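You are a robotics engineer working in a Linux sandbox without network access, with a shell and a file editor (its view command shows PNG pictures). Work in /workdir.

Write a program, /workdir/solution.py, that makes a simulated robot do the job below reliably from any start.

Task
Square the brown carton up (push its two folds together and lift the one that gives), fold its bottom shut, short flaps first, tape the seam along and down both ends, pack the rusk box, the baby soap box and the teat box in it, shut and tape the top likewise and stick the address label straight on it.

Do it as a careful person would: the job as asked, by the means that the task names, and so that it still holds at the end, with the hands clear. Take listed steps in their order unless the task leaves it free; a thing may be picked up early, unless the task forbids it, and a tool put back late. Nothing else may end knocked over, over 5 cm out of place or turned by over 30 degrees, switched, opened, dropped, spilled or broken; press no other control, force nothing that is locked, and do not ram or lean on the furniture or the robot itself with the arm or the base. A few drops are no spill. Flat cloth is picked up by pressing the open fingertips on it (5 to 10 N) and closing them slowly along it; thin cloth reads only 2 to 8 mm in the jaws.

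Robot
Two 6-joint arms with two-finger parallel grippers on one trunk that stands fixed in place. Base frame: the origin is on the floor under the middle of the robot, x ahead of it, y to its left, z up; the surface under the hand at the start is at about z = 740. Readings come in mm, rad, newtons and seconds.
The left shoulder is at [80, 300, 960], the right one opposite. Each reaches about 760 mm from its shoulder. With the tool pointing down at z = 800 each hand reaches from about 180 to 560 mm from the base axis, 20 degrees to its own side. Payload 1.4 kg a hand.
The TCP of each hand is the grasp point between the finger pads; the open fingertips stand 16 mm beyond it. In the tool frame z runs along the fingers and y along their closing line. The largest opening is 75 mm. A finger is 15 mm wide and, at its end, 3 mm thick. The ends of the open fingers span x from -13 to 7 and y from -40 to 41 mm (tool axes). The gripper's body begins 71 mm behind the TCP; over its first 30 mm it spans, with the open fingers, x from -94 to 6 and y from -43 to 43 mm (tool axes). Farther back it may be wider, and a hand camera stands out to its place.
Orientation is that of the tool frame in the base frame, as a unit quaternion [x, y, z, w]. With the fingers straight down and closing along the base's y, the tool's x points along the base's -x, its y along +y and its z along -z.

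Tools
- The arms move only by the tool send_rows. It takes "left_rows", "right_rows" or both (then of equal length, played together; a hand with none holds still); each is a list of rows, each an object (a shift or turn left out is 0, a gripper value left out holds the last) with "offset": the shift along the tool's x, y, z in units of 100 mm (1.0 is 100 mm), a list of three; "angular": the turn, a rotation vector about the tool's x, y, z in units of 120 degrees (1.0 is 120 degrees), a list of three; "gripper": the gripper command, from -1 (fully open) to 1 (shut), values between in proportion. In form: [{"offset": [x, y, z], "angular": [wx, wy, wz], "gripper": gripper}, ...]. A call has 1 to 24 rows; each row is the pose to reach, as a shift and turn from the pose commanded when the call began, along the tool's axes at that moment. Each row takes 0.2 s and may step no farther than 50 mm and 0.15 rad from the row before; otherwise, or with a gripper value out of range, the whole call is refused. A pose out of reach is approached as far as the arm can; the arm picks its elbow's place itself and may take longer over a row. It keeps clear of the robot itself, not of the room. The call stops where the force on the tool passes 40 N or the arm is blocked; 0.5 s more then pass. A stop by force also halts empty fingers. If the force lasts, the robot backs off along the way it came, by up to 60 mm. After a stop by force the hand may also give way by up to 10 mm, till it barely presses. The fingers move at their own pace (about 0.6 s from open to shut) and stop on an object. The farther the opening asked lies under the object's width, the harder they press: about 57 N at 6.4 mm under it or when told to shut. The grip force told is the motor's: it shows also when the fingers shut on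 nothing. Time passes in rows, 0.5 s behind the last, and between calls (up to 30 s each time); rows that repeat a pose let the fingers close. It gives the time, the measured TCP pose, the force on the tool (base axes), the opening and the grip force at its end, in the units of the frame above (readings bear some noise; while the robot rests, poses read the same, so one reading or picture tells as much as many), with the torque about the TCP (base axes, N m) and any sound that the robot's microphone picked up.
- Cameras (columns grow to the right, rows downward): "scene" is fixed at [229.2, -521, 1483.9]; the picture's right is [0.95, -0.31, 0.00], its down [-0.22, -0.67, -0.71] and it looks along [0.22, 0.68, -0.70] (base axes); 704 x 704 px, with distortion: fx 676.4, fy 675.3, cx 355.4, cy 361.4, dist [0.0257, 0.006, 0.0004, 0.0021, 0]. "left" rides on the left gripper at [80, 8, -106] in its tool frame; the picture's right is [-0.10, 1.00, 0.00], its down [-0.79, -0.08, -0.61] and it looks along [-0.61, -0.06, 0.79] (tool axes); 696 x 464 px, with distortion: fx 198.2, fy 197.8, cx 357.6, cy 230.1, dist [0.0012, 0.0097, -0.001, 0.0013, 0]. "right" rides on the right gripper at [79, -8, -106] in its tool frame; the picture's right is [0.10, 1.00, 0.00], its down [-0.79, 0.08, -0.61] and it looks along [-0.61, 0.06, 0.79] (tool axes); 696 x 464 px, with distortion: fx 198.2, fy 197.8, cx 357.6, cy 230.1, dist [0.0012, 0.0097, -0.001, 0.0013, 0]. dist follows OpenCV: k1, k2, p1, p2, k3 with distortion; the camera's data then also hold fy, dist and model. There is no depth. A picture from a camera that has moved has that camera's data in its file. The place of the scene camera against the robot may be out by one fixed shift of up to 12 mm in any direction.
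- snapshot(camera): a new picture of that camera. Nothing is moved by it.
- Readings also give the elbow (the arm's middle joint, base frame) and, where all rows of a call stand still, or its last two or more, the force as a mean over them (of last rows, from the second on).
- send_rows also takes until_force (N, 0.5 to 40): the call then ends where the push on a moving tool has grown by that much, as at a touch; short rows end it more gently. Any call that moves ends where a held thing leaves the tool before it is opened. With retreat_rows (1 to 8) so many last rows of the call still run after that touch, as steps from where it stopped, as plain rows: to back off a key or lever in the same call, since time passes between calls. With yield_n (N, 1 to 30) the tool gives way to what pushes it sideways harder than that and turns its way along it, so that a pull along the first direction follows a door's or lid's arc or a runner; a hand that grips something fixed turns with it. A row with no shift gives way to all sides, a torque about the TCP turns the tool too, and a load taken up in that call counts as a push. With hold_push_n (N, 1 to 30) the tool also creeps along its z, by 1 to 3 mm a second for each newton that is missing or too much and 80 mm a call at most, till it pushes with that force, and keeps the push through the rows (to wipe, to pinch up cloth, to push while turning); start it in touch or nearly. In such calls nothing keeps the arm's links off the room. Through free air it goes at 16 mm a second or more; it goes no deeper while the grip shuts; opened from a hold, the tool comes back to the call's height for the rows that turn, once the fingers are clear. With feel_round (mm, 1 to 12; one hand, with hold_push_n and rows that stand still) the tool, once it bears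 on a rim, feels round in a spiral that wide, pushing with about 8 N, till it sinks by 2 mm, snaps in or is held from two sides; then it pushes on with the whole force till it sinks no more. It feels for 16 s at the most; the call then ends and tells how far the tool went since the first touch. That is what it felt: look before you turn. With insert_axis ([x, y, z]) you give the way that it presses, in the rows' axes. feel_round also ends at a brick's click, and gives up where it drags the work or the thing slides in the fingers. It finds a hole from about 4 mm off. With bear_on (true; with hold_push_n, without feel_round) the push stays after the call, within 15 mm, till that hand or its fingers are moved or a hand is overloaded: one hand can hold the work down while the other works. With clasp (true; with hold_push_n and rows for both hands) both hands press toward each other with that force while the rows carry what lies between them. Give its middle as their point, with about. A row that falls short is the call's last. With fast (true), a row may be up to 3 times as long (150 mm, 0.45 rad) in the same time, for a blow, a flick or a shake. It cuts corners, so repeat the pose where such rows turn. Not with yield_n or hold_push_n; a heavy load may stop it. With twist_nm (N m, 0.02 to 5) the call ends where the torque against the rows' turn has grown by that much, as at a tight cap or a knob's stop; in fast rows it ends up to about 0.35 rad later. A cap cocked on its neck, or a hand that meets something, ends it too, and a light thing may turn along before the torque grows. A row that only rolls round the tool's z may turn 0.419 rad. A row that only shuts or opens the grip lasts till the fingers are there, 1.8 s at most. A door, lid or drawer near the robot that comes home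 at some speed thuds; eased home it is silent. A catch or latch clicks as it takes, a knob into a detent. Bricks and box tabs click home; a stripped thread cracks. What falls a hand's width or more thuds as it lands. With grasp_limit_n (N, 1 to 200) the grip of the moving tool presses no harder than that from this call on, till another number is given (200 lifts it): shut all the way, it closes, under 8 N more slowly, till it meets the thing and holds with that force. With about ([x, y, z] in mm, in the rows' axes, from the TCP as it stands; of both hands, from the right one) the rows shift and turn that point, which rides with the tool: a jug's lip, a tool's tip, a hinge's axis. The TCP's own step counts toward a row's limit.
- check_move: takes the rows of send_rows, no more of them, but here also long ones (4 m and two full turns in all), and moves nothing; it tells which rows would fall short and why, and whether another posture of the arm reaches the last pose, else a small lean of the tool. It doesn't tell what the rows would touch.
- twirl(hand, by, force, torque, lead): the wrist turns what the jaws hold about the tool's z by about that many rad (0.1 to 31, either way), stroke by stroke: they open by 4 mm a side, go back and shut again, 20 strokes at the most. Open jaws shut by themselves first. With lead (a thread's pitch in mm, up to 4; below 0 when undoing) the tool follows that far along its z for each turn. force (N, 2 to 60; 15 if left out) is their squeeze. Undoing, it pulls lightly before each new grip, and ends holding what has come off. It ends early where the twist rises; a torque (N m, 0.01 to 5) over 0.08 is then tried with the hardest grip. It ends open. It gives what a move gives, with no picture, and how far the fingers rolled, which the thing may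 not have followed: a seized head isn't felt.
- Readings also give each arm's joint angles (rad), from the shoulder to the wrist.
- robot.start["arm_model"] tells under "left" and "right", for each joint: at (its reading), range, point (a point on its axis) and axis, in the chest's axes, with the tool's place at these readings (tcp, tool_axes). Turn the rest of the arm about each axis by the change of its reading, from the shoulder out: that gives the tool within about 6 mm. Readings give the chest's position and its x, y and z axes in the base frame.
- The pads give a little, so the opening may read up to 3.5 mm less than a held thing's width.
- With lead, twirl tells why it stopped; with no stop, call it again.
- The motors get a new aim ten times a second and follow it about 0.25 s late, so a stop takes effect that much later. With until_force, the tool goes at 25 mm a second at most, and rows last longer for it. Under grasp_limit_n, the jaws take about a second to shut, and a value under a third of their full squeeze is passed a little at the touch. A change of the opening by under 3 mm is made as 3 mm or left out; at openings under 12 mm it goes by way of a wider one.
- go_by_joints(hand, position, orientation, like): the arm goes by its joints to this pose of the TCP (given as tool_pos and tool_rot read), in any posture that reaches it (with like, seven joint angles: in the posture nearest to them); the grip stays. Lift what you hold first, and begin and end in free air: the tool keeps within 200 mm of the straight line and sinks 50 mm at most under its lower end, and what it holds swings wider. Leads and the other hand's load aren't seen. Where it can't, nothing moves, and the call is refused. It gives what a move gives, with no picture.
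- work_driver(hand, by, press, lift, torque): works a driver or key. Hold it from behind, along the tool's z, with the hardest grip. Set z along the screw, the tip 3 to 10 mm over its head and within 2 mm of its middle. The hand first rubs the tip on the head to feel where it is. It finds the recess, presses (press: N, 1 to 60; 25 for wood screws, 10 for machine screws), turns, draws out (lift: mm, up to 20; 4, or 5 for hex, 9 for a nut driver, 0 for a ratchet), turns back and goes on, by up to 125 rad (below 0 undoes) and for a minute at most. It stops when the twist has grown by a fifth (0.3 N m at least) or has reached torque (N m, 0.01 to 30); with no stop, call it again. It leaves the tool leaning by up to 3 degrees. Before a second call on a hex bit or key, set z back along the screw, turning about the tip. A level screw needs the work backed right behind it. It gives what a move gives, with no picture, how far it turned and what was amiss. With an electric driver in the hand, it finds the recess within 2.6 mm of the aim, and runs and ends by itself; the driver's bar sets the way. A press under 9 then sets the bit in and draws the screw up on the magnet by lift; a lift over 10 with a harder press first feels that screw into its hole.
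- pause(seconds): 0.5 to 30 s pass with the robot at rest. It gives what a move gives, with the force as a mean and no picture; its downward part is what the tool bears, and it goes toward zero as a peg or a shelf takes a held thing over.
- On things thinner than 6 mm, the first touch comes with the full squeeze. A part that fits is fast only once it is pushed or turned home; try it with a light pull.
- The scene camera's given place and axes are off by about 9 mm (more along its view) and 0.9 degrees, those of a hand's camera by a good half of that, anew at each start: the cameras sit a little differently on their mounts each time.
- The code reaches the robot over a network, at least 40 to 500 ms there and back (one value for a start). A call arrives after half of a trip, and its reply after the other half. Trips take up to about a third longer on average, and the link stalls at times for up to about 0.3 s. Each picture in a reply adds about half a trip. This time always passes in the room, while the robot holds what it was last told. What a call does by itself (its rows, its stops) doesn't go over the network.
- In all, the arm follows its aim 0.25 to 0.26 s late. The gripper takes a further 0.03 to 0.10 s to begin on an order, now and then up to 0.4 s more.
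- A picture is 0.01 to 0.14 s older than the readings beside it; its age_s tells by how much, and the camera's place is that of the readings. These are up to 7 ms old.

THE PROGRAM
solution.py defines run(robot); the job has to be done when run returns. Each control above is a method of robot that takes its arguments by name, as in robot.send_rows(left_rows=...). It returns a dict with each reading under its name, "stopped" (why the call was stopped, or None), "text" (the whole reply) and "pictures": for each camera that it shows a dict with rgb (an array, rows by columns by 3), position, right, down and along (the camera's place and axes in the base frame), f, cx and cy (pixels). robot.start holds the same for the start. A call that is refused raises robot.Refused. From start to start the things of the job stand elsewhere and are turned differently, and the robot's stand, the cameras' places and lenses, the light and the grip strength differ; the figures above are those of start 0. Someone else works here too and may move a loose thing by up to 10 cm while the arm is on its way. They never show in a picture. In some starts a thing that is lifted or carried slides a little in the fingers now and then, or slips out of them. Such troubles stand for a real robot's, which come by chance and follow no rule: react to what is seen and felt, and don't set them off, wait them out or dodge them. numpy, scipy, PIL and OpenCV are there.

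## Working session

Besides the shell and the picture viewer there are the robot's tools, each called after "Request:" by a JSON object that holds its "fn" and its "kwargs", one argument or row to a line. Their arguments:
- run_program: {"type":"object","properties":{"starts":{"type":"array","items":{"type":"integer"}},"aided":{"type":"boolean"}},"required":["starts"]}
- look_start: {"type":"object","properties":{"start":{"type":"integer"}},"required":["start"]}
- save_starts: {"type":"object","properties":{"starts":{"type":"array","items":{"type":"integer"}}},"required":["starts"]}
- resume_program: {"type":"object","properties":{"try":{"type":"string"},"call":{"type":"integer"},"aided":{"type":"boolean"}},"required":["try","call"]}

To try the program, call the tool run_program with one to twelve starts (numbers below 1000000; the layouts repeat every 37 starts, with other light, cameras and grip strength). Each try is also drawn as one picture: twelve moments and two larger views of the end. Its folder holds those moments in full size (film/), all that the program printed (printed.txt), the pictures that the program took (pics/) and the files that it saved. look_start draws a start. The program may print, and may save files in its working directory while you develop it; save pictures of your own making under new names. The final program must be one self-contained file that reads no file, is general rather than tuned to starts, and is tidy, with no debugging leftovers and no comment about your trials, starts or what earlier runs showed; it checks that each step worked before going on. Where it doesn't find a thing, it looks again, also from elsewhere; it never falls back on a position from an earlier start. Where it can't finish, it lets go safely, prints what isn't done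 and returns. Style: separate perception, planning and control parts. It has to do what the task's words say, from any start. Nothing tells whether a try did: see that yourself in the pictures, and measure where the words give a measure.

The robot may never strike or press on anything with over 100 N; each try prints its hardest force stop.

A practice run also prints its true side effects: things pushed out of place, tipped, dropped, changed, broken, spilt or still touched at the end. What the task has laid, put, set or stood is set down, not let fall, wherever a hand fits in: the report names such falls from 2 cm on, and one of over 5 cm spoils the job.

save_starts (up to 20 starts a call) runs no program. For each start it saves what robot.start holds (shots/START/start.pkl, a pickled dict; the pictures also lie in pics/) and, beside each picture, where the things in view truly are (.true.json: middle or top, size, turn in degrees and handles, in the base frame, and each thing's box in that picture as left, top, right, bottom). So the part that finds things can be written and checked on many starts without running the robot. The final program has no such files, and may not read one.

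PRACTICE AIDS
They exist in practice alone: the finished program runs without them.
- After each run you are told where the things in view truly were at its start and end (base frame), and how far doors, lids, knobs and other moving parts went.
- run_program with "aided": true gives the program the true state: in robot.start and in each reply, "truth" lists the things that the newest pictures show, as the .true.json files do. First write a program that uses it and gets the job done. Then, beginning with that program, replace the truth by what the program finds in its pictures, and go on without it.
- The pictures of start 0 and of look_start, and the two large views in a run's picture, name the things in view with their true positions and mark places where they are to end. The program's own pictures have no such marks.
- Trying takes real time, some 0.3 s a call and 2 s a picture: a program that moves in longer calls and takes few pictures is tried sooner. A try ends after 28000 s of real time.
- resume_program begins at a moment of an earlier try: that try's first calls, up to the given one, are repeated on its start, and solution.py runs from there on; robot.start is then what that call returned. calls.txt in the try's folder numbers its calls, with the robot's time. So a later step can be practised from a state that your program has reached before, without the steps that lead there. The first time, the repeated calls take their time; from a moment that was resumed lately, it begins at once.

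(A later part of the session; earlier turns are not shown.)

```bash
cd /workdir; cat src/d_*.py src/f_*.py
```

```text
# ----------------------------------------------------------------- control

MOST_WIND_UP = np.array([7, 7, 5, 2.8, 2.8, 1.0]) / JOINT_STIFFNESS


class Arms:
    """Moves both arms by poses in the base frame and keeps their readings."""

    def __init__(self, robot, room):
        self.robot, self.room = robot, room
        self.read, self.opening, self.force, self.heard = {}, {}, {}, []
        self.take(robot.start)
        self.aim = dict(self.read)
        self.bias = {hand: np.zeros(6) for hand in HANDS}
        self.load = {hand: np.zeros((0, 4)) for hand in HANDS}

    def take(self, reply):
        for hand in HANDS:
            if hand + "_tool_pos" in reply:
                self.read[hand] = pose(reply[hand + "_tool_pos"], Rotation.from_quat(reply[hand + "_tool_rot"]).as_matrix())
                self.opening[hand] = reply[hand + "_width"]
                self.force[hand] = np.array(reply[hand + "_contact_force"])
        self.heard += [line for line in reply.get("text", "").split("\n") if line.startswith("heard")]
        return reply

    def rows(self, hand, path, opening):
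        rows = []
        for T in path:
            step = inv(self.aim[hand]) @ T
            rows.append({"offset": (step[:3, 3] / 100).tolist(), "angular": (rotvec(step[:3, :3]) / np.radians(120)).tolist()})
            if opening is not None:
                rows[-1]["gripper"] = float(np.clip(1 - opening / 37.5, -1, 1))
        return rows

    def play(self, paths, jaws=None, **options):
        """Sends each hand through its poses, one row each."""
        count = max(map(len, paths.values()))
        paths = {hand: list(path) + [path[-1]] * (count - len(path)) for hand, path in paths.items()}
        for hand, path in paths.items():
            if min(leeway(hand, T) for T in path) < 0:
                raise Trouble(f"out of the {hand} arm's reach")
        for i in range(0, count, 24):
            rows = {hand + "_rows": self.rows(hand, path[i:i + 24], (jaws or {}).get(hand)) for hand, path in paths.items()}
            reply = self.take(self.robot.send_rows(**rows, **options))
            for hand, path in paths.items():
                self.aim[hand] = self.read[hand] if reply["stopped"] else path[i:i + 24][-1]
            if reply["stopped"]:
                raise Trouble(reply["stopped"])

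    def lines(self, goals, step=25, turn=0.12, jaws=None, **options):
        """Straight moves of one hand or both through their lists of poses."""
        goals = {hand: [self.aim[hand]] + (way if isinstance(way, list) else [way]) for hand, way in goals.items()}
        paths = {hand: [] for hand in goals}
        for i in range(1, max(map(len, goals.values()))):
            legs = {hand: (way[min(i, len(way)) - 1], way[min(i, len(way) - 1)]) for hand, way in goals.items()}
            count = 1 + int(max(max(np.divide(gap(*leg), (step, turn))) for leg in legs.values()))
            for hand, leg in legs.items():
                paths[hand] += [between(*leg, (k + 1) / count) for k in range(count)]
        self.play(paths, jaws, **options)

    def line(self, hand, way, jaws=None, **options):
        self.lines({hand: way}, jaws={hand: jaws}, **options)

    def grip(self, hand, opening, **options):
        self.play({hand: [self.aim[hand]]}, {hand: opening}, **options)

    def clearance(self, hand, opening=0, ignore=()):
        other = OTHER[hand]
        balls = {h: np.vstack([hand_balls(max(self.opening[h], opening * (h == hand))), self.load[h]]) for h in HANDS}
        blocks = {name: b for name, b in self.room.blocks().items() if name not in ignore}
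        return Clearance(hand, balls[hand], blocks, arm_balls(other, joints(other, self.read[other]), balls[other]))

    def margin(self, hand, poses, opening=0, ignore=()):
        """The least room (mm) that these poses leave to things and to the joints' limits."""
        room = self.clearance(hand, opening, ignore)([joints(hand, T) for T in poses]).min()
        return min(room, 120 * min(leeway(hand, T) for T in poses))

    def travel(self, hand, T, jaws=None, step=40, turn=0.14):
        """Takes a hand to a pose through free air, round whatever is in the way."""
        if leeway(hand, T) < 0:
            raise Trouble(f"out of the {hand} arm's reach")
        if max(np.divide(gap(self.aim[hand], T), (1, 0.01))) < 1:
            return
        way = plan_path(self.clearance(hand, jaws or 0), joints(hand, self.aim[hand]), joints(hand, T))
        path = []
        for a, b in zip(way, way[1:]):
            probe = tool_pose(hand, np.linspace(a, b, 11))
            count = 1 + int(10 * max(max(np.divide(gap(A, B), (step, turn))) for A, B in zip(probe, probe[1:])))
            path += [*tool_pose(hand, np.linspace(a, b, count + 1)), tool_pose(hand, b)][1:]
        self.bias[hand] = np.zeros(6)
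        self.play({hand: path[:-1]}, {hand: jaws})

    def leaning(self, hand, T, loads=()):
        """The aim that puts the soft arm at T while it exerts the loads."""
        q = joints(hand, T)
        if leeway(hand, T) < 0:
            raise Trouble(f"out of the {hand} arm's reach")
        return tool_pose(hand, q + np.clip(wind_up(hand, q, loads) + self.bias[hand], -MOST_WIND_UP, MOST_WIND_UP))

    def servo(self, hand, T, loads=(), along=None, within=4.0, tries=2, step=6, turn=0.06):
        """Moves to T under the expected loads and makes up for what the joints give way; tells the miss."""
        for _ in range(tries):
            self.lines({hand: self.leaning(hand, T, loads), **(along or {})}, step, turn)
            error = joints(hand, T) - joints(hand, self.read[hand])
            self.bias[hand] = np.clip(self.bias[hand] + 0.7 * error, -MOST_WIND_UP, MOST_WIND_UP)
            miss = np.linalg.norm(tip_of(T) - tip_of(self.read[hand]))
            if miss < within:
                break
        return miss

    def settle(self, hand, T):
        """Moves to T in free air and makes up for the height that the joints' friction leaves it off."""
        self.line(hand, T, step=5)
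        for _ in range(3):
            miss = T[2, 3] - self.read[hand][2, 3]
            if abs(miss) > 0.7:
                self.line(hand, raised(self.aim[hand], miss))

    def feel_down(self, hand, T):
        """Presses lightly on what is thought to lie under the tool at T; tells how much higher it is."""
        for depth in (5, 10, 15):
            self.line(hand, raised(T, -depth), step=5)
            found = tip_of(self.read[hand])[2] - tip_of(T)[2]
            if found + depth > 3.5:
                break
        return found

    def push(self, hand):
        """The force that the fingertips exert, reckoned from how far the joints trail their aims."""
        q = joints(hand, self.read[hand])
        weight = 1 / np.array([1, 1, 1, 0.15, 0.15, 0.15])
        torque = (joints(hand, self.aim[hand]) - q) * JOINT_STIFFNESS
        return np.linalg.lstsq(jacobian(hand, q, tip_of(self.read[hand])) * weight[:, None], torque * weight, rcond=None)[0]

    def picture(self, camera):
        return self.take(self.robot.snapshot(camera=camera))["pictures"][camera]
# ------------------------------------------- planning: where the hands go

PARKED = {LEFT: pose((330, 330, 960), down(0)), RIGHT: pose((380, -380, 930), down(0))}
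WORK_SPOTS = {True: ((435.0, -45.0), 138.0), False: ((465.0, -72.0), 138.0)}
STAND_SPOT = (390.0, -45.0), 92.0
TOP = HALF_HEIGHT + CARD / 2
END = HALF_LENGTH + CARD


def carton_pose(place, yaw, on_flaps):
    """The carton's frame when its near short wall faces yaw; it stands on open flaps or a shut end."""
    return pose((*place, TABLE + (HALF_HEIGHT + FLAP if on_flaps else TOP)), rot(Z, yaw - 180))


def lying_pose(F, deg):
    """The carton on its front wall, opened by deg; F lies under that wall's middle, with x toward the top."""
    return F @ pose((0, -HALF_WIDTH * cosd(deg), CARD + HALF_WIDTH * sind(deg)), frame(-X, -Y))


def footing(carton):
    """The frame on the table under the lying carton's front wall."""
    return carton.pose @ inv(lying_pose(np.eye(4), 90 - carton.skew))


def fold_stop(F, off, height, lean=28):
    """The left fingertips on the table, beside the fold that stays down."""
    return F @ put((-32, HALF_LENGTH + 6 + off, height), rot(X, -lean) @ down(), (0, 3, 16))


def fold_lift(F, deg, off=0, height=0):
    """The right fingertips' edge in the crease of the fold that gives."""
    point = (-32, -off - HALF_LENGTH - 2 * HALF_WIDTH * cosd(deg), CARD + 2 * HALF_WIDTH * sind(deg) + height)
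    return F @ put(point, rot(X, 25) @ down(), (0, 3, 16))


def fold_load(F, deg):
    across = np.interp(deg, (10, 30, 50, 70, 90, 110, 135), (14, 11, 8, 6, 3.5, 1.5, -1))
    return F[:3, :3] @ (0, across, np.interp(deg, (10, 30, 50, 70, 90, 135), (1, 0, -3, -6, -8, -6)))


def facing(C):
    return heading(-C[:3, 0]) % 360


def flap_pinch(C, side, deg, slant, along, out, turn):
    """Jaws round a flap, the fingers in its plane and slanted toward its x."""
    z = X * sind(slant) - Y * cosd(slant)
    return flap_frame(C, side, deg) @ put((along, out, 0), frame(z, turn * np.cross(Z, z)))


def near_short_pinch(C, deg):
    return flap_pinch(C, "near short", deg, -20, 0, 52, 1)


def far_short_pinch(C, deg):
    return flap_pinch(C, "far short", deg, 28, -10, 52, -1)


def long_pinch(C, side, deg):
    """The left jaws on a long flap's near end, the fingers nearly along its hinge."""
    way = SIDES[side][1]
    slant = np.interp(C[2, 3] - TABLE, (TOP, HALF_HEIGHT + FLAP), (57 + 5 * way, 64))
    return flap_pinch(C, side, deg, -slant * way, 93 * way, 60, way)


def flap_push(C, side, deg, lean, along):
    """Shut fingers on a flap: their slanted back on its free edge at first, then their tips on its face."""
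    n = C[:3, :3] @ SIDES[side]
    R = frame(n * sind(lean) - Z * cosd(lean), n)
    F = flap_frame(C, side, deg)
    if deg < 45 + lean:
        return put(app(F, (along, FLAP, CARD / 2)), R, (-21, 0, 3))
    return put(app(F, (along, PUSH_RADIUS, CARD / 2)), R, (np.interp(deg - lean, (80, 130), (-8, 6)), 0, 16))


PUSH_RADIUS, FORK, SPRUNG = 60.0, 36.0, 40.0


def near_short_push(C, deg):
    return flap_push(C, "near short", deg, np.interp(deg, (135, 165), (-26, -15)), 0)


def fork_push(C, side, deg, R, along):
    """Open jaws astride a flap, the outer finger's pad on its face."""
    outer = np.sign(R[:, 1] @ C[:3, :3] @ SIDES[side])
    return put(app(flap_frame(C, side, deg), (along, PUSH_RADIUS - 4, CARD / 2)), R, (0, outer * FORK / 2, 16))


def near_short_fork(C, deg):
    return fork_push(C, "near short", deg, near_short_pinch(C, np.interp(deg, (0, 60), (-10, -25)))[:3, :3], 0)


def far_short_fork(C, deg):
    return fork_push(C, "far short", deg, far_short_pinch(C, np.interp(deg, (10, 60), (10, 0)))[:3, :3], -10)


def flap_load(C, side, deg, T):
    """What the fingers exert to hold a flap at deg against its crease."""
    moment = (230 if "short" in side else 340) * np.interp(deg, (-10, 20, 90, 160), (0, 0.85, 1, 1.2))
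    return [(-flap_frame(C, side, max(deg, 30))[:3, 2] * moment / PUSH_RADIUS, tip_of(T))]


def far_long_press(C, deg, height=0):
    """The right fingertips on the far long flap, clear of the near one's swing."""
    return put(app(flap_frame(C, "far long", deg), (-65, 44, CARD / 2)) + Z * height, aimed(20 + height / 4, facing(C) - 150, 45))


def seam_hold(C, deg=90):
    """The left fingertips on both long flaps, near the end where the tape will finish; with the jaws' opening."""
    _, across, height = app(flap_frame(np.eye(4), "far long", deg), (0, 56, CARD / 2))
    return put(app(C, (-60, 0, height)), aimed(35, facing(C) - 180), (7, 0, 16)), min(2 * across, 75)


def side_hold(C, height=0):
    """Shut fingertips on the far long flap, out of the tape gun's way."""
    return put(app(C, (-80, 60, TOP + height)), aimed(55, -90, -45))


PACK_SPOT, PACK_HEADING = (360.0, -42.0), 185.0


def wall_touch(point, normal, lean, slant):
    """Shut fingertips on an upright wall, slanted only about the tool's x so that their pads bear.

    The hand comes from above, leaning away from the robot by 'lean'.
    """
    away = np.cross(normal, Z) * np.sign(normal[1])
    up = Z * cosd(lean) + away * sind(lean)
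    return put(point + 2 * normal, frame(-normal * cosd(slant) - up * sind(slant), Z * sind(lean) - away * cosd(lean)))


def tumbled(place, yaw, height, deg):
    """The upside-down carton, its middle at this height over the table, rolled away from the robot by deg."""
    return pose((*place, TABLE + height), rot(Z, yaw - 180) @ rot(Y, deg))


GOODS = {"rusk box": (125, 55, 40), "teat box": (90, 48, 40), "baby soap box": (85, 55, 32)}
FLOOR = 2 * CARD + 0.5 - TOP
BERTHS = {"rusk box": (-35, 0, -14), "teat box": (37, 0, 14), "baby soap box": (-8, 40, 0)}     # y, height, tilt


def box_grip(size):
    """The hand on a box, behind its middle, so that the box comes to lie clear of the near flap's swing."""
    return pose((-16, 0, size[2] / 2 - 3), down(0))


# The tape gun's frame: x toward its nose, z along the roller.
GUN_SIZE, GUN_WEIGHT, GUN_CENTRE = (307, 125, 58), 3.8, np.array([30.0, 0, 0])
ROLLER, ROLLER_RADIUS, TAPE_RUN = np.array([141.5, -50.5, 0]), 12.0, 180
GUN_CARRY_GRIP = pose((-72, -17, -7), down(0))
GUN_WORK_GRIP = pose((-34, -17, -7), down(180))
GUN_REST = pose((400, -440, TABLE + 29), rot(Z, -95))


def gun_balls(grip):
    balls = [(x, -17, 0, 17) for x in np.linspace(-137, -20, 6)] + [(*ROLLER[:2], z, 12) for z in (-14, 0, 14)]
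    for z in (-27, 27):
        balls += [(*(np.array([38, 11, z]) + 52 * toward(deg)), 0) for deg in range(0, 360, 30)]
        balls += [(38, 11, z, 0), (130, -25, z, 0), (90, -40, z, 0)]
    balls = np.array(balls + [(-40, -25, -27, 0), (-40, 15, -27, 0)], float)
    return np.c_[app(inv(grip), balls[:, :3]), balls[:, 3]]


def gun_at(C, roller, nose):
    """The gun with its roller's middle at this point of the carton; nose is its angle from straight down."""
    R = frame(-C[:3, 1], -Z * cosd(nose) - C[:3, 0] * sind(nose))
    return put(app(C, roller), R, ROLLER)


def seam_path(s):
    """The roller's middle (x, z), the surface's normal and the way ahead, s mm from the middle of the seam."""
    side, beyond = (-1 if s > 0 else 1), max(abs(s) - END, 0)
    turn = min(np.degrees(beyond / ROLLER_RADIUS), 90)
    normal = np.array([side * sind(turn), 0, cosd(turn)])
    edge = np.array([side * min(abs(s), END), 0, TOP - max(beyond - ROLLER_RADIUS * np.pi / 2, 0)])
    return edge + ROLLER_RADIUS * normal, normal, np.cross(normal, Y)


def seam_nose(s):
    return np.interp(s, (-130, -95, -40, 40, 105, 125), (20, 8, 10, -20, -55, -60))


def seam_pressure(s):
    """Lighter round the edges, where the soft arm would jump."""
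    return np.interp(abs(s), (95, 112, 132, 145), (7, 3, 3, 5.5))
```

```bash
cd /workdir; cat src/g_*.py
```

```text
# ---------------------------------------------------- the steps of the job

class Job:
    def __init__(self, robot):
        self.room = Room()
        self.arms = Arms(robot, self.room)
        self.eyes = Eyes(self.arms)

    def raise_fold(self, F, angles, effort=1.0):
        """Leads the right fold along its arc; tells how far the fingertips lag behind, in the axes of F."""
        arms, way = self.arms, [fold_lift(F, deg) for deg in angles]
        arms.line(RIGHT, [arms.leaning(RIGHT, T, [(effort * fold_load(F, deg), tip_of(T))]) for deg, T in zip(angles, way)], step=7)
        fold_note(self, F, angles[-1])
        return (tip_of(way[-1]) - tip_of(arms.read[RIGHT])) @ F[:3, :3] * (not DRY)

    def open_folds(self, F):
        """Pushes the folds together and lifts the right one till the layers part; tells where the carton proved to be."""
        arms = self.arms
        F = raised(F, arms.feel_down(RIGHT, fold_lift(F, 0, 14, -1)) * (not DRY) + 1)
        log('table', F[2, 3])
        for height, effort in ((0, 1.0), (-2, 1.2), (2, 1.2), (-4, 1.3), (0, 1.4)):
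            G = raised(F, height)
            arms.settle(RIGHT, fold_lift(G, 2, 10))
            lag = self.raise_fold(G, (2,), effort)
            if lag[1] > -26:
                G = G @ pose(-Y * (lag[1] + 7))
                self.raise_fold(G, (2, 10, 20), effort)
                if self.raise_fold(G, (28, 36), effort)[1] < 3:
                    return G
                self.raise_fold(G, (28, 20, 10, 2))
            arms.line(RIGHT, fold_lift(G, 2, 14), step=8)
        raise Trouble("the carton does not open")

    def square_up(self):
        """Opens the flat carton and bends it on beyond square, since it springs back."""
        arms, carton = self.arms, self.room.carton
        F = footing(carton)
        shift = min(92 + HALF_LENGTH + FEEDER_SIZE[1] / 2 - app(inv(F), self.room.things["feeder"][0][:3, 3])[1], 27)
        arms.travel(RIGHT, fold_lift(F, 0, 14 + shift, 60), jaws=0)
        arms.travel(LEFT, eased(LEFT, fold_stop(F, 10, 50, 0)), jaws=0)
        F = raised(F, arms.feel_down(LEFT, fold_stop(F, 10, 0, 0)) * (not DRY))
        log('table', F[2, 3])
        arms.line(LEFT, [fold_stop(F, 10, 2, 0), fold_stop(F, -max(shift, 8), 2, 0)], step=6)
        F = F @ pose(Y * (F[:3, 1] @ (tip_of(arms.read[LEFT]) - tip_of(fold_stop(F, 0, 0, 0)))))
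        fold_note(self, F, 0)
        stop = fold_stop(F, 3, 0)
        arms.line(LEFT, [fold_stop(F, 5, 8, 0), fold_stop(F, 4, 10), raised(stop, -2)], step=6)
        arms.line(LEFT, arms.leaning(LEFT, stop, [(F[:3, :3] @ (0, -8, -11), tip_of(stop))]), step=6)
        F = self.open_folds(raised(F, TABLE - F[2, 3]))
        self.raise_fold(F, (45, 55, 70))
        arms.line(LEFT, [raised(stop, 8), fold_stop(F, 30, 70), eased(LEFT, fold_stop(F, 170, 170))], step=20)
        self.raise_fold(F, (80, 90))
        self.raise_fold(F, (100, 112, 124, 138))
        self.raise_fold(F, (124, 112, 100, 90), 0.3)
        arms.line(RIGHT, fold_lift(F, 90, 25, 50), step=12)
        carton.pose, carton.skew = lying_pose(F, 87), 3.0
        fold_note(self, F, 90)

    def stand_on_top(self):
        """Gives the lying carton a quarter turn, so that it stands on its open top."""
        carton = self.room.carton
        start, end = carton.pose, carton_pose(*STAND_SPOT, True)
        way = [start, raised(start, 15)] + [raised(between(start, end, f), lift) for f, lift in ((0.33, 55), (0.67, 55), (1, 14), (1, -1))]
        self.tumble(way, np.array([30 * sind(carton.skew), 30, -25]), -END * X)
        carton.pose = end

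    def carry(self, goal):
        """Takes the standing carton by both short flaps, pulls it square and sets it down, keeping hold."""
        arms, carton = self.arms, self.room.carton
        self.pinch(RIGHT, far_short_pinch(carton.squared_about("far short"), 0))
        if not carton.other_end_open:
            arms.line(RIGHT, [far_short_pinch(between(carton.pose, goal, f), 0) for f in np.linspace(0, 1, 6)], step=12, turn=0.07)
            carton.pose = goal
            note(self, "dragged")
            self.eyes.find_carton(carton)
        self.pinch(LEFT, near_short_pinch(carton.squared_about("near short"), 0))
        note(self, "pinched")
        way = [raised(between(carton.pose, goal, f), 8) for f in np.linspace(0, 1, 6)] + [goal]
        tilts = np.linspace(0, 10, len(way))
        arms.lines({LEFT: [near_short_pinch(C, -tilt) for C, tilt in zip(way, tilts)],
                    RIGHT: [far_short_pinch(C, tilt) for C, tilt in zip(way, tilts)]}, step=12, turn=0.07)
        carton.pose, carton.skew = goal, 0.0
        note(self, "carried", "carried")

    def pinch(self, hand, T, opening=50):
        """Takes a flap between the jaws."""
        self.arms.travel(hand, eased(hand, backed(T, 45)), jaws=opening)
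        self.arms.line(hand, T, step=12)
        self.arms.grip(hand, 0)
        if not DRY and not -1 < self.arms.opening[hand] < 6:
            raise Trouble("the jaws did not get the flap")

    def push_flap(self, hand, side, push, angles, held_at):
        """One hand pushes a flap over while the other steadies the carton by its pinch."""
        arms, C, holder = self.arms, self.room.carton.pose, OTHER[hand]
        for deg in angles:
            given = (tip_of(arms.read[holder]) - tip_of(held_at)) * (1, 1, 0) * (not DRY)
            T = moved(push(C, deg), given)
            (force, _), = load = flap_load(C, side, deg, T)
            miss = arms.servo(hand, T, load, along={holder: arms.leaning(holder, held_at, [(-force * (1, 1, 0), tip_of(held_at))])})
            note(self, f"{side} {deg} miss {miss:.0f}", deg == angles[-1] and side.replace(" ", "_"))
            if miss > 15 and not DRY:
                raise Trouble(f"the {side} flap does not give")
        self.room.carton.flaps[side] = min(deg, 90)

    def fold_short_flaps(self):
        """Begins with both short flaps in the jaws, and ends with the far one held down."""
        arms, C = self.arms, self.room.carton.pose
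        arms.line(LEFT, near_short_fork(C, -5), jaws=FORK, step=5)
        self.push_flap(LEFT, "near short", near_short_fork, (16, 32, 48, 64, 80), far_short_pinch(C, 10))
        arms.bias[LEFT] *= 0
        arms.line(LEFT, near_short_push(C, 84), jaws=0, turn=0.12)
        self.push_flap(LEFT, "near short", near_short_push, (100, 130, 163), far_short_pinch(C, 10))
        arms.line(LEFT, [near_short_push(C, deg) for deg in (140, 115, 90, 60)], step=12, turn=0.1)
        self.pinch(LEFT, long_pinch(C, "far long", 0))
        note(self, "pinched")
        arms.line(RIGHT, far_short_fork(C, 8), jaws=FORK, step=5)
        self.push_flap(RIGHT, "far short", far_short_fork, (20, 36, 54, 72, 90), long_pinch(C, "far long", 0))

    def roll_long_flap(self, side, angles):
        """Turns the pinched flap about its hinge."""
        self.arms.line(LEFT, [long_pinch(self.room.carton.pose, side, deg) for deg in angles], turn=0.08)
        self.room.carton.flaps[side] = angles[-1]
        note(self, f"{side} {angles[-1]}")

    def leave_long_flap(self, side):
        carton = self.room.carton
        self.arms.grip(LEFT, 14)
        self.arms.line(LEFT, backed(long_pinch(carton.pose, side, carton.flaps[side]), 40), step=12)
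        note(self, "left it", side.replace(" ", "_"))

    def press(self, hand, T, force, **pace):
        self.arms.line(hand, self.arms.leaning(hand, T, [(-Z * force, tip_of(T))]), **{"step": 8, **pace})

    def fold_long_flaps(self):
        """Begins with the far long flap in the left jaws, and ends with both held down by the left fingertips."""
        arms, carton = self.arms, self.room.carton
        C = carton.pose
        arms.bias[LEFT] *= 0
        self.roll_long_flap("far long", (15, 30, 45, 58))
        T = far_short_fork(C, 90)
        arms.line(RIGHT, [raised(T, 12), moved(T, Z * 45 - C[:3, 1] * 15), moved(T, Z * 70 - C[:3, 1] * 20)], step=12)
        self.roll_long_flap("far long", (72,))
        arms.travel(RIGHT, far_long_press(C, 72, 30), jaws=0)
        self.press(RIGHT, far_long_press(C, 72), 6)
        note(self, "pressed")
        self.leave_long_flap("far long")
        self.press(RIGHT, far_long_press(C, 90), 10)
        carton.flaps["far long"] = 90
        self.pinch(LEFT, long_pinch(C, "near long", 0))
        note(self, "pinched")
        self.roll_long_flap("near long", (15, 30))
        self.roll_long_flap("near long", (45, 60, 80))
        self.roll_long_flap("near long", (60, SPRUNG))
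        self.leave_long_flap("near long")
        arms.line(RIGHT, [far_long_press(C, deg) for deg in (75, 60, 45)] + [far_long_press(C, 45, 45)], step=10)
        carton.flaps["far long"] = 45
        arms.travel(RIGHT, raised(GUN_REST @ GUN_WORK_GRIP, 150), jaws=50)
        arms.travel(LEFT, raised(seam_hold(C, SPRUNG)[0], 40), jaws=75)
        note(self, "above")
        self.eyes.find_carton(carton)
        for deg in (SPRUNG, 50, 62, 75, 90):
            T, opening = seam_hold(carton.pose, deg)
            self.press(LEFT, T, 13 * sind(deg) * (deg > SPRUNG), jaws=opening)
            note(self, f"landing {deg}")
        carton.flaps.update({"near long": 90, "far long": 90})
        note(self, "held", "held")

    def move_gun(self, start, goal):
        """Carries the tape gun by the end of its handle."""
        arms = self.arms
        start, end = start @ GUN_CARRY_GRIP, goal @ GUN_CARRY_GRIP
        arms.travel(RIGHT, raised(start, 70), jaws=50)
        arms.line(RIGHT, start, step=12)
        arms.grip(RIGHT, 0)
        arms.line(RIGHT, [raised(start, 30), raised(end, 30)], step=15, turn=0.1)
        arms.line(RIGHT, end, step=5)
        arms.grip(RIGHT, 50)
        arms.line(RIGHT, raised(end, 80))
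        self.room.things["gun"] = block(goal, GUN_SIZE)

    def take_gun(self):
        arms = self.arms
        arms.travel(RIGHT, raised(GUN_REST @ GUN_WORK_GRIP, 90), jaws=50)
        T = self.eyes.thing("blue tape gun", RIGHT, GUN_REST) @ GUN_WORK_GRIP
        arms.line(RIGHT, [raised(T, 40), T], step=12)
        arms.grip(RIGHT, 0)
        del self.room.things["gun"]
        arms.load[RIGHT] = gun_balls(GUN_WORK_GRIP)
        arms.line(RIGHT, raised(T, 120), step=15)

    def lay_gun_down(self):
        arms, T = self.arms, GUN_REST @ GUN_WORK_GRIP
        arms.travel(RIGHT, raised(T, 80))
        arms.line(RIGHT, [raised(T, 20), T], step=8)
        arms.grip(RIGHT, 50)
        arms.load[RIGHT] = np.zeros((0, 4))
        arms.line(RIGHT, raised(T, 80))
        self.room.things["gun"] = block(GUN_REST, GUN_SIZE)

    def gun_aim(self, roller, nose, force=np.zeros(3)):
        """The right hand's aim for a roller that exerts this force; both in the carton's frame."""
        C = self.room.carton.pose
        G = gun_at(C, roller + self.gun_offset, nose)
        loads = [(Z * GUN_WEIGHT, app(G, GUN_CENTRE)), (C[:3, :3] @ force, app(G, ROLLER))]
        return self.arms.leaning(RIGHT, G @ GUN_WORK_GRIP, loads)

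    def roller_place(self):
        return app(inv(self.room.carton.pose) @ self.arms.read[RIGHT] @ inv(GUN_WORK_GRIP), ROLLER)

    def roll_tape(self, stops):
        """Rolls from stop to stop; each reading corrects the surface's place and the pull that the tape needs."""
        for start, stop in zip(stops, stops[1:]):
            aims = []
            for s in np.linspace(start, stop, 2 + int(abs(stop - start) / 12))[1:]:
                roller, normal, ahead = seam_path(s)
                aims.append(self.gun_aim(roller, seam_nose(s), self.pull * ahead - seam_pressure(s) * normal))
            self.arms.line(RIGHT, aims, step=7, turn=0.1)
            error = (self.roller_place() - roller - self.gun_offset) * (not DRY)
            self.pull = np.clip(self.pull - 0.12 * error @ ahead, -2, 3)
            if max(abs(normal)) > 0.99:
                self.gun_offset = np.clip(self.gun_offset + 0.7 * (error @ normal) * normal, -18, 18)
            gun_note(self, f"s{stop} e{error @ ahead:.0f},{error @ normal:.0f} p{self.pull:.1f}")

    def roll_over_edge(self):
        """Goes on till the roller sinks at the seam's end, which tells where the wall is."""
        level = self.roller_place()[2]
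        for s in range(106, 150, 7):
            self.arms.line(RIGHT, self.gun_aim(np.array([-s, 0, TOP + ROLLER_RADIUS]), seam_nose(s), -self.pull * X - 4.5 * Z), step=7, turn=0.1)
            x, _, z = self.roller_place()
            gun_note(self, f"edge {s}")
            if z < level - 6 or DRY and s > 120:
                self.gun_offset[0] = x + END + ROLLER_RADIUS * np.sqrt(1 - np.clip(1 - (level - z) / ROLLER_RADIUS, 0, 1) ** 2)
                return
        raise Trouble("the tape gun does not get over the carton's edge")

    def tape_seam(self):
        arms, C = self.arms, self.room.carton.pose
        self.gun_offset, self.pull = Z * 8, 0.0
        first, last = seam_path(-TAPE_RUN)[0], seam_path(TAPE_RUN)[0]
        arms.travel(RIGHT, self.gun_aim(first + 30 * X, 20))
        arms.line(RIGHT, self.gun_aim(first + 10 * X, 20), step=7)
        self.roll_tape((-TAPE_RUN, -TAPE_RUN, -160, -140, -128, -118, -105, -80, -40))
        arms.line(LEFT, raised(seam_hold(C)[0], 50), step=10)
        arms.travel(LEFT, side_hold(C, 30), jaws=0)
        self.press(LEFT, side_hold(C), 12)
        note(self, "side")
        self.roll_tape((-40, 20, 70, 96))
        self.roll_over_edge()
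        self.roll_tape((132, 140, 152, 166, TAPE_RUN))
        arms.heard.clear()
        arms.line(RIGHT, [self.gun_aim(last + shift, -55) for shift in ((-22, -5, 15), (-45, -55, 110))], step=12)
        if not DRY and not any("snap" in sound for sound in arms.heard):
            raise Trouble("the tape did not part")
        arms.line(LEFT, side_hold(C, 40), step=10)

    def tumble(self, way, axle, half_span):
        """Clasps the carton between the fingertips, at both ends of an axle through it, and takes it along a way of poses."""
        arms, slack = self.arms, 0.0
        motions = [C @ inv(way[0]) for C in way]
        normals = {hand: way[0][:3, :3] @ unit(half_span) * SIDE[hand] for hand in HANDS}
        touches = {}
        for hand in HANDS:
            point = app(way[0], axle + SIDE[hand] * half_span)
            touches[hand] = max((wall_touch(point, normals[hand], lean, slant) for lean in range(-70, 71, 7) for slant in (36, 45, 54)),
                                key=lambda T: arms.margin(hand, [moved(T, 20 * normals[hand])] + [M @ T for M in motions],
                                                          ignore=(*CARTON_PARTS, "other arm")))
            log(hand, arms.margin(hand, [M @ touches[hand] for M in motions], ignore=(*CARTON_PARTS, "other arm")), touches[hand][:3, 2] * 10)

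        def aims(M, out, push):
            poses = {hand: M @ moved(touches[hand], normals[hand] * out) for hand in HANDS}
            return {hand: arms.leaning(hand, T, [(-push * M[:3, :3] @ normals[hand], tip_of(T))]) for hand, T in poses.items()}

        for hand, T in aims(motions[0], 20, 0).items():
            arms.travel(hand, T, jaws=0)
        arms.lines(aims(motions[0], 2, 0), step=8)
        for M in motions[:1] + motions:
            arms.lines(aims(M, slack, 9), step=10, turn=0.1)
            beyond = np.mean([normals[hand] @ (tip_of(inv(M) @ arms.read[hand]) - tip_of(touches[hand])) for hand in HANDS])
            slack += 0.7 * (beyond - slack) * (not DRY)
            note(self, f"clasp {beyond:.0f}"); tumble_note(self, M @ way[0])
            if slack < -14:
                raise Trouble("the carton is not between the hands")
        arms.lines(aims(motions[-1], slack + 2, 0), step=4)
        arms.lines(aims(motions[-1], 22, 0), step=10)

    def turn_upright(self):
        """Two quarter turns, with a rest on the far short wall between them."""
        carton = self.room.carton
        start, spot, across = carton.pose, (PACK_SPOT, PACK_HEADING), Y * (HALF_WIDTH + CARD)
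        way = [start, raised(start, 20), between(raised(start, 20), tumbled(*spot, 185, 15), 0.6)]
        way += [tumbled(*spot, height, deg) for height, deg in ((185, 30), (180, 60), (END + 22, 90), (END - 3, 90))]
        self.tumble(way, -10 * Z, across)
        carton.pose = start = tumbled(*spot, END, 90)
        mark(self, "half")
        way = [start] + [tumbled(*spot, height, deg) for height, deg in ((END + 20, 90), (145, 120), (125, 150), (78, 180), (TOP - 1, 180))]
        self.tumble(way, -28 * Z, across)
        self.room.carton = Carton(carton_pose(*spot, False), False)

    def pick(self, name):
        arms, size = self.arms, GOODS[name]
        box = self.eyes.thing(name, LEFT, self.room.things[name][0])
        T = max((box @ pose((0, 0, 0), rot(Z, turn)) @ box_grip(size) for turn in (0, 180)),
                key=lambda T: arms.margin(LEFT, [T, raised(T, 80)], 75, ignore=(name, "table")))
        arms.travel(LEFT, raised(T, 80), jaws=75)
        arms.line(LEFT, T, step=14)
        arms.grip(LEFT, 0, grasp_limit_n=10)
        del self.room.things[name]
        corners = np.array([(x, y, -1) for x in (-1, 0, 1) for y in (-1, 1)]) * size / 2
        arms.load[LEFT] = np.c_[app(inv(box_grip(size)), corners), np.zeros(6)]
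        arms.line(LEFT, raised(T, 80), step=14)
        note(self, "pinched " + name)

    def stow(self, name):
        """Sets the held box down in the carton; a tilt keeps the hand off the long flaps."""
        arms, size, C = self.arms, GOODS[name], self.room.carton.pose
        across, base, tilt = BERTHS[name]
        box = C @ pose((23, across, FLOOR + base + size[2] / 2 + size[1] / 2 * abs(sind(tilt)) + 1))
        T = box @ pose((0, 0, 0), rot(X, tilt)) @ box_grip(size)
        way = [eased(LEFT, C @ pose((x, across * part, z), rot(X, tilt * part) @ down(0)))
               for x, z, part in ((-8, 190, 0), (-8, 100, 0.1), (-8, 62, 0.35), (8, 34, 0.7))]
        arms.travel(LEFT, way[0])
        arms.line(LEFT, way[1:], step=15)
        arms.line(LEFT, T, step=8)
        note(self, "down", name.split()[0], "left")
        arms.grip(LEFT, size[1] + 10)
        arms.load[LEFT] = np.zeros((0, 4))
        arms.line(LEFT, way[::-1], step=15)

    def pack(self):
        self.arms.travel(RIGHT, PARKED[RIGHT])
        for name in GOODS:
            self.eyes.find_carton(self.room.carton)
            self.pick(name)
            self.stow(name)
        self.arms.grip(LEFT, 50, grasp_limit_n=200)
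        note(self, "packed", "packed", "left")

    def shut_end(self):
        carton = self.room.carton
        self.eyes.find_carton(carton)
        self.arms.travel(LEFT, PARKED[LEFT])
        self.carry(carton_pose(*WORK_SPOTS[carton.other_end_open], carton.other_end_open))
        self.fold_short_flaps()
        mark(self, "short")
        self.fold_long_flaps()
        mark(self, "long")
        self.take_gun()
        self.tape_seam()
        self.lay_gun_down()
```

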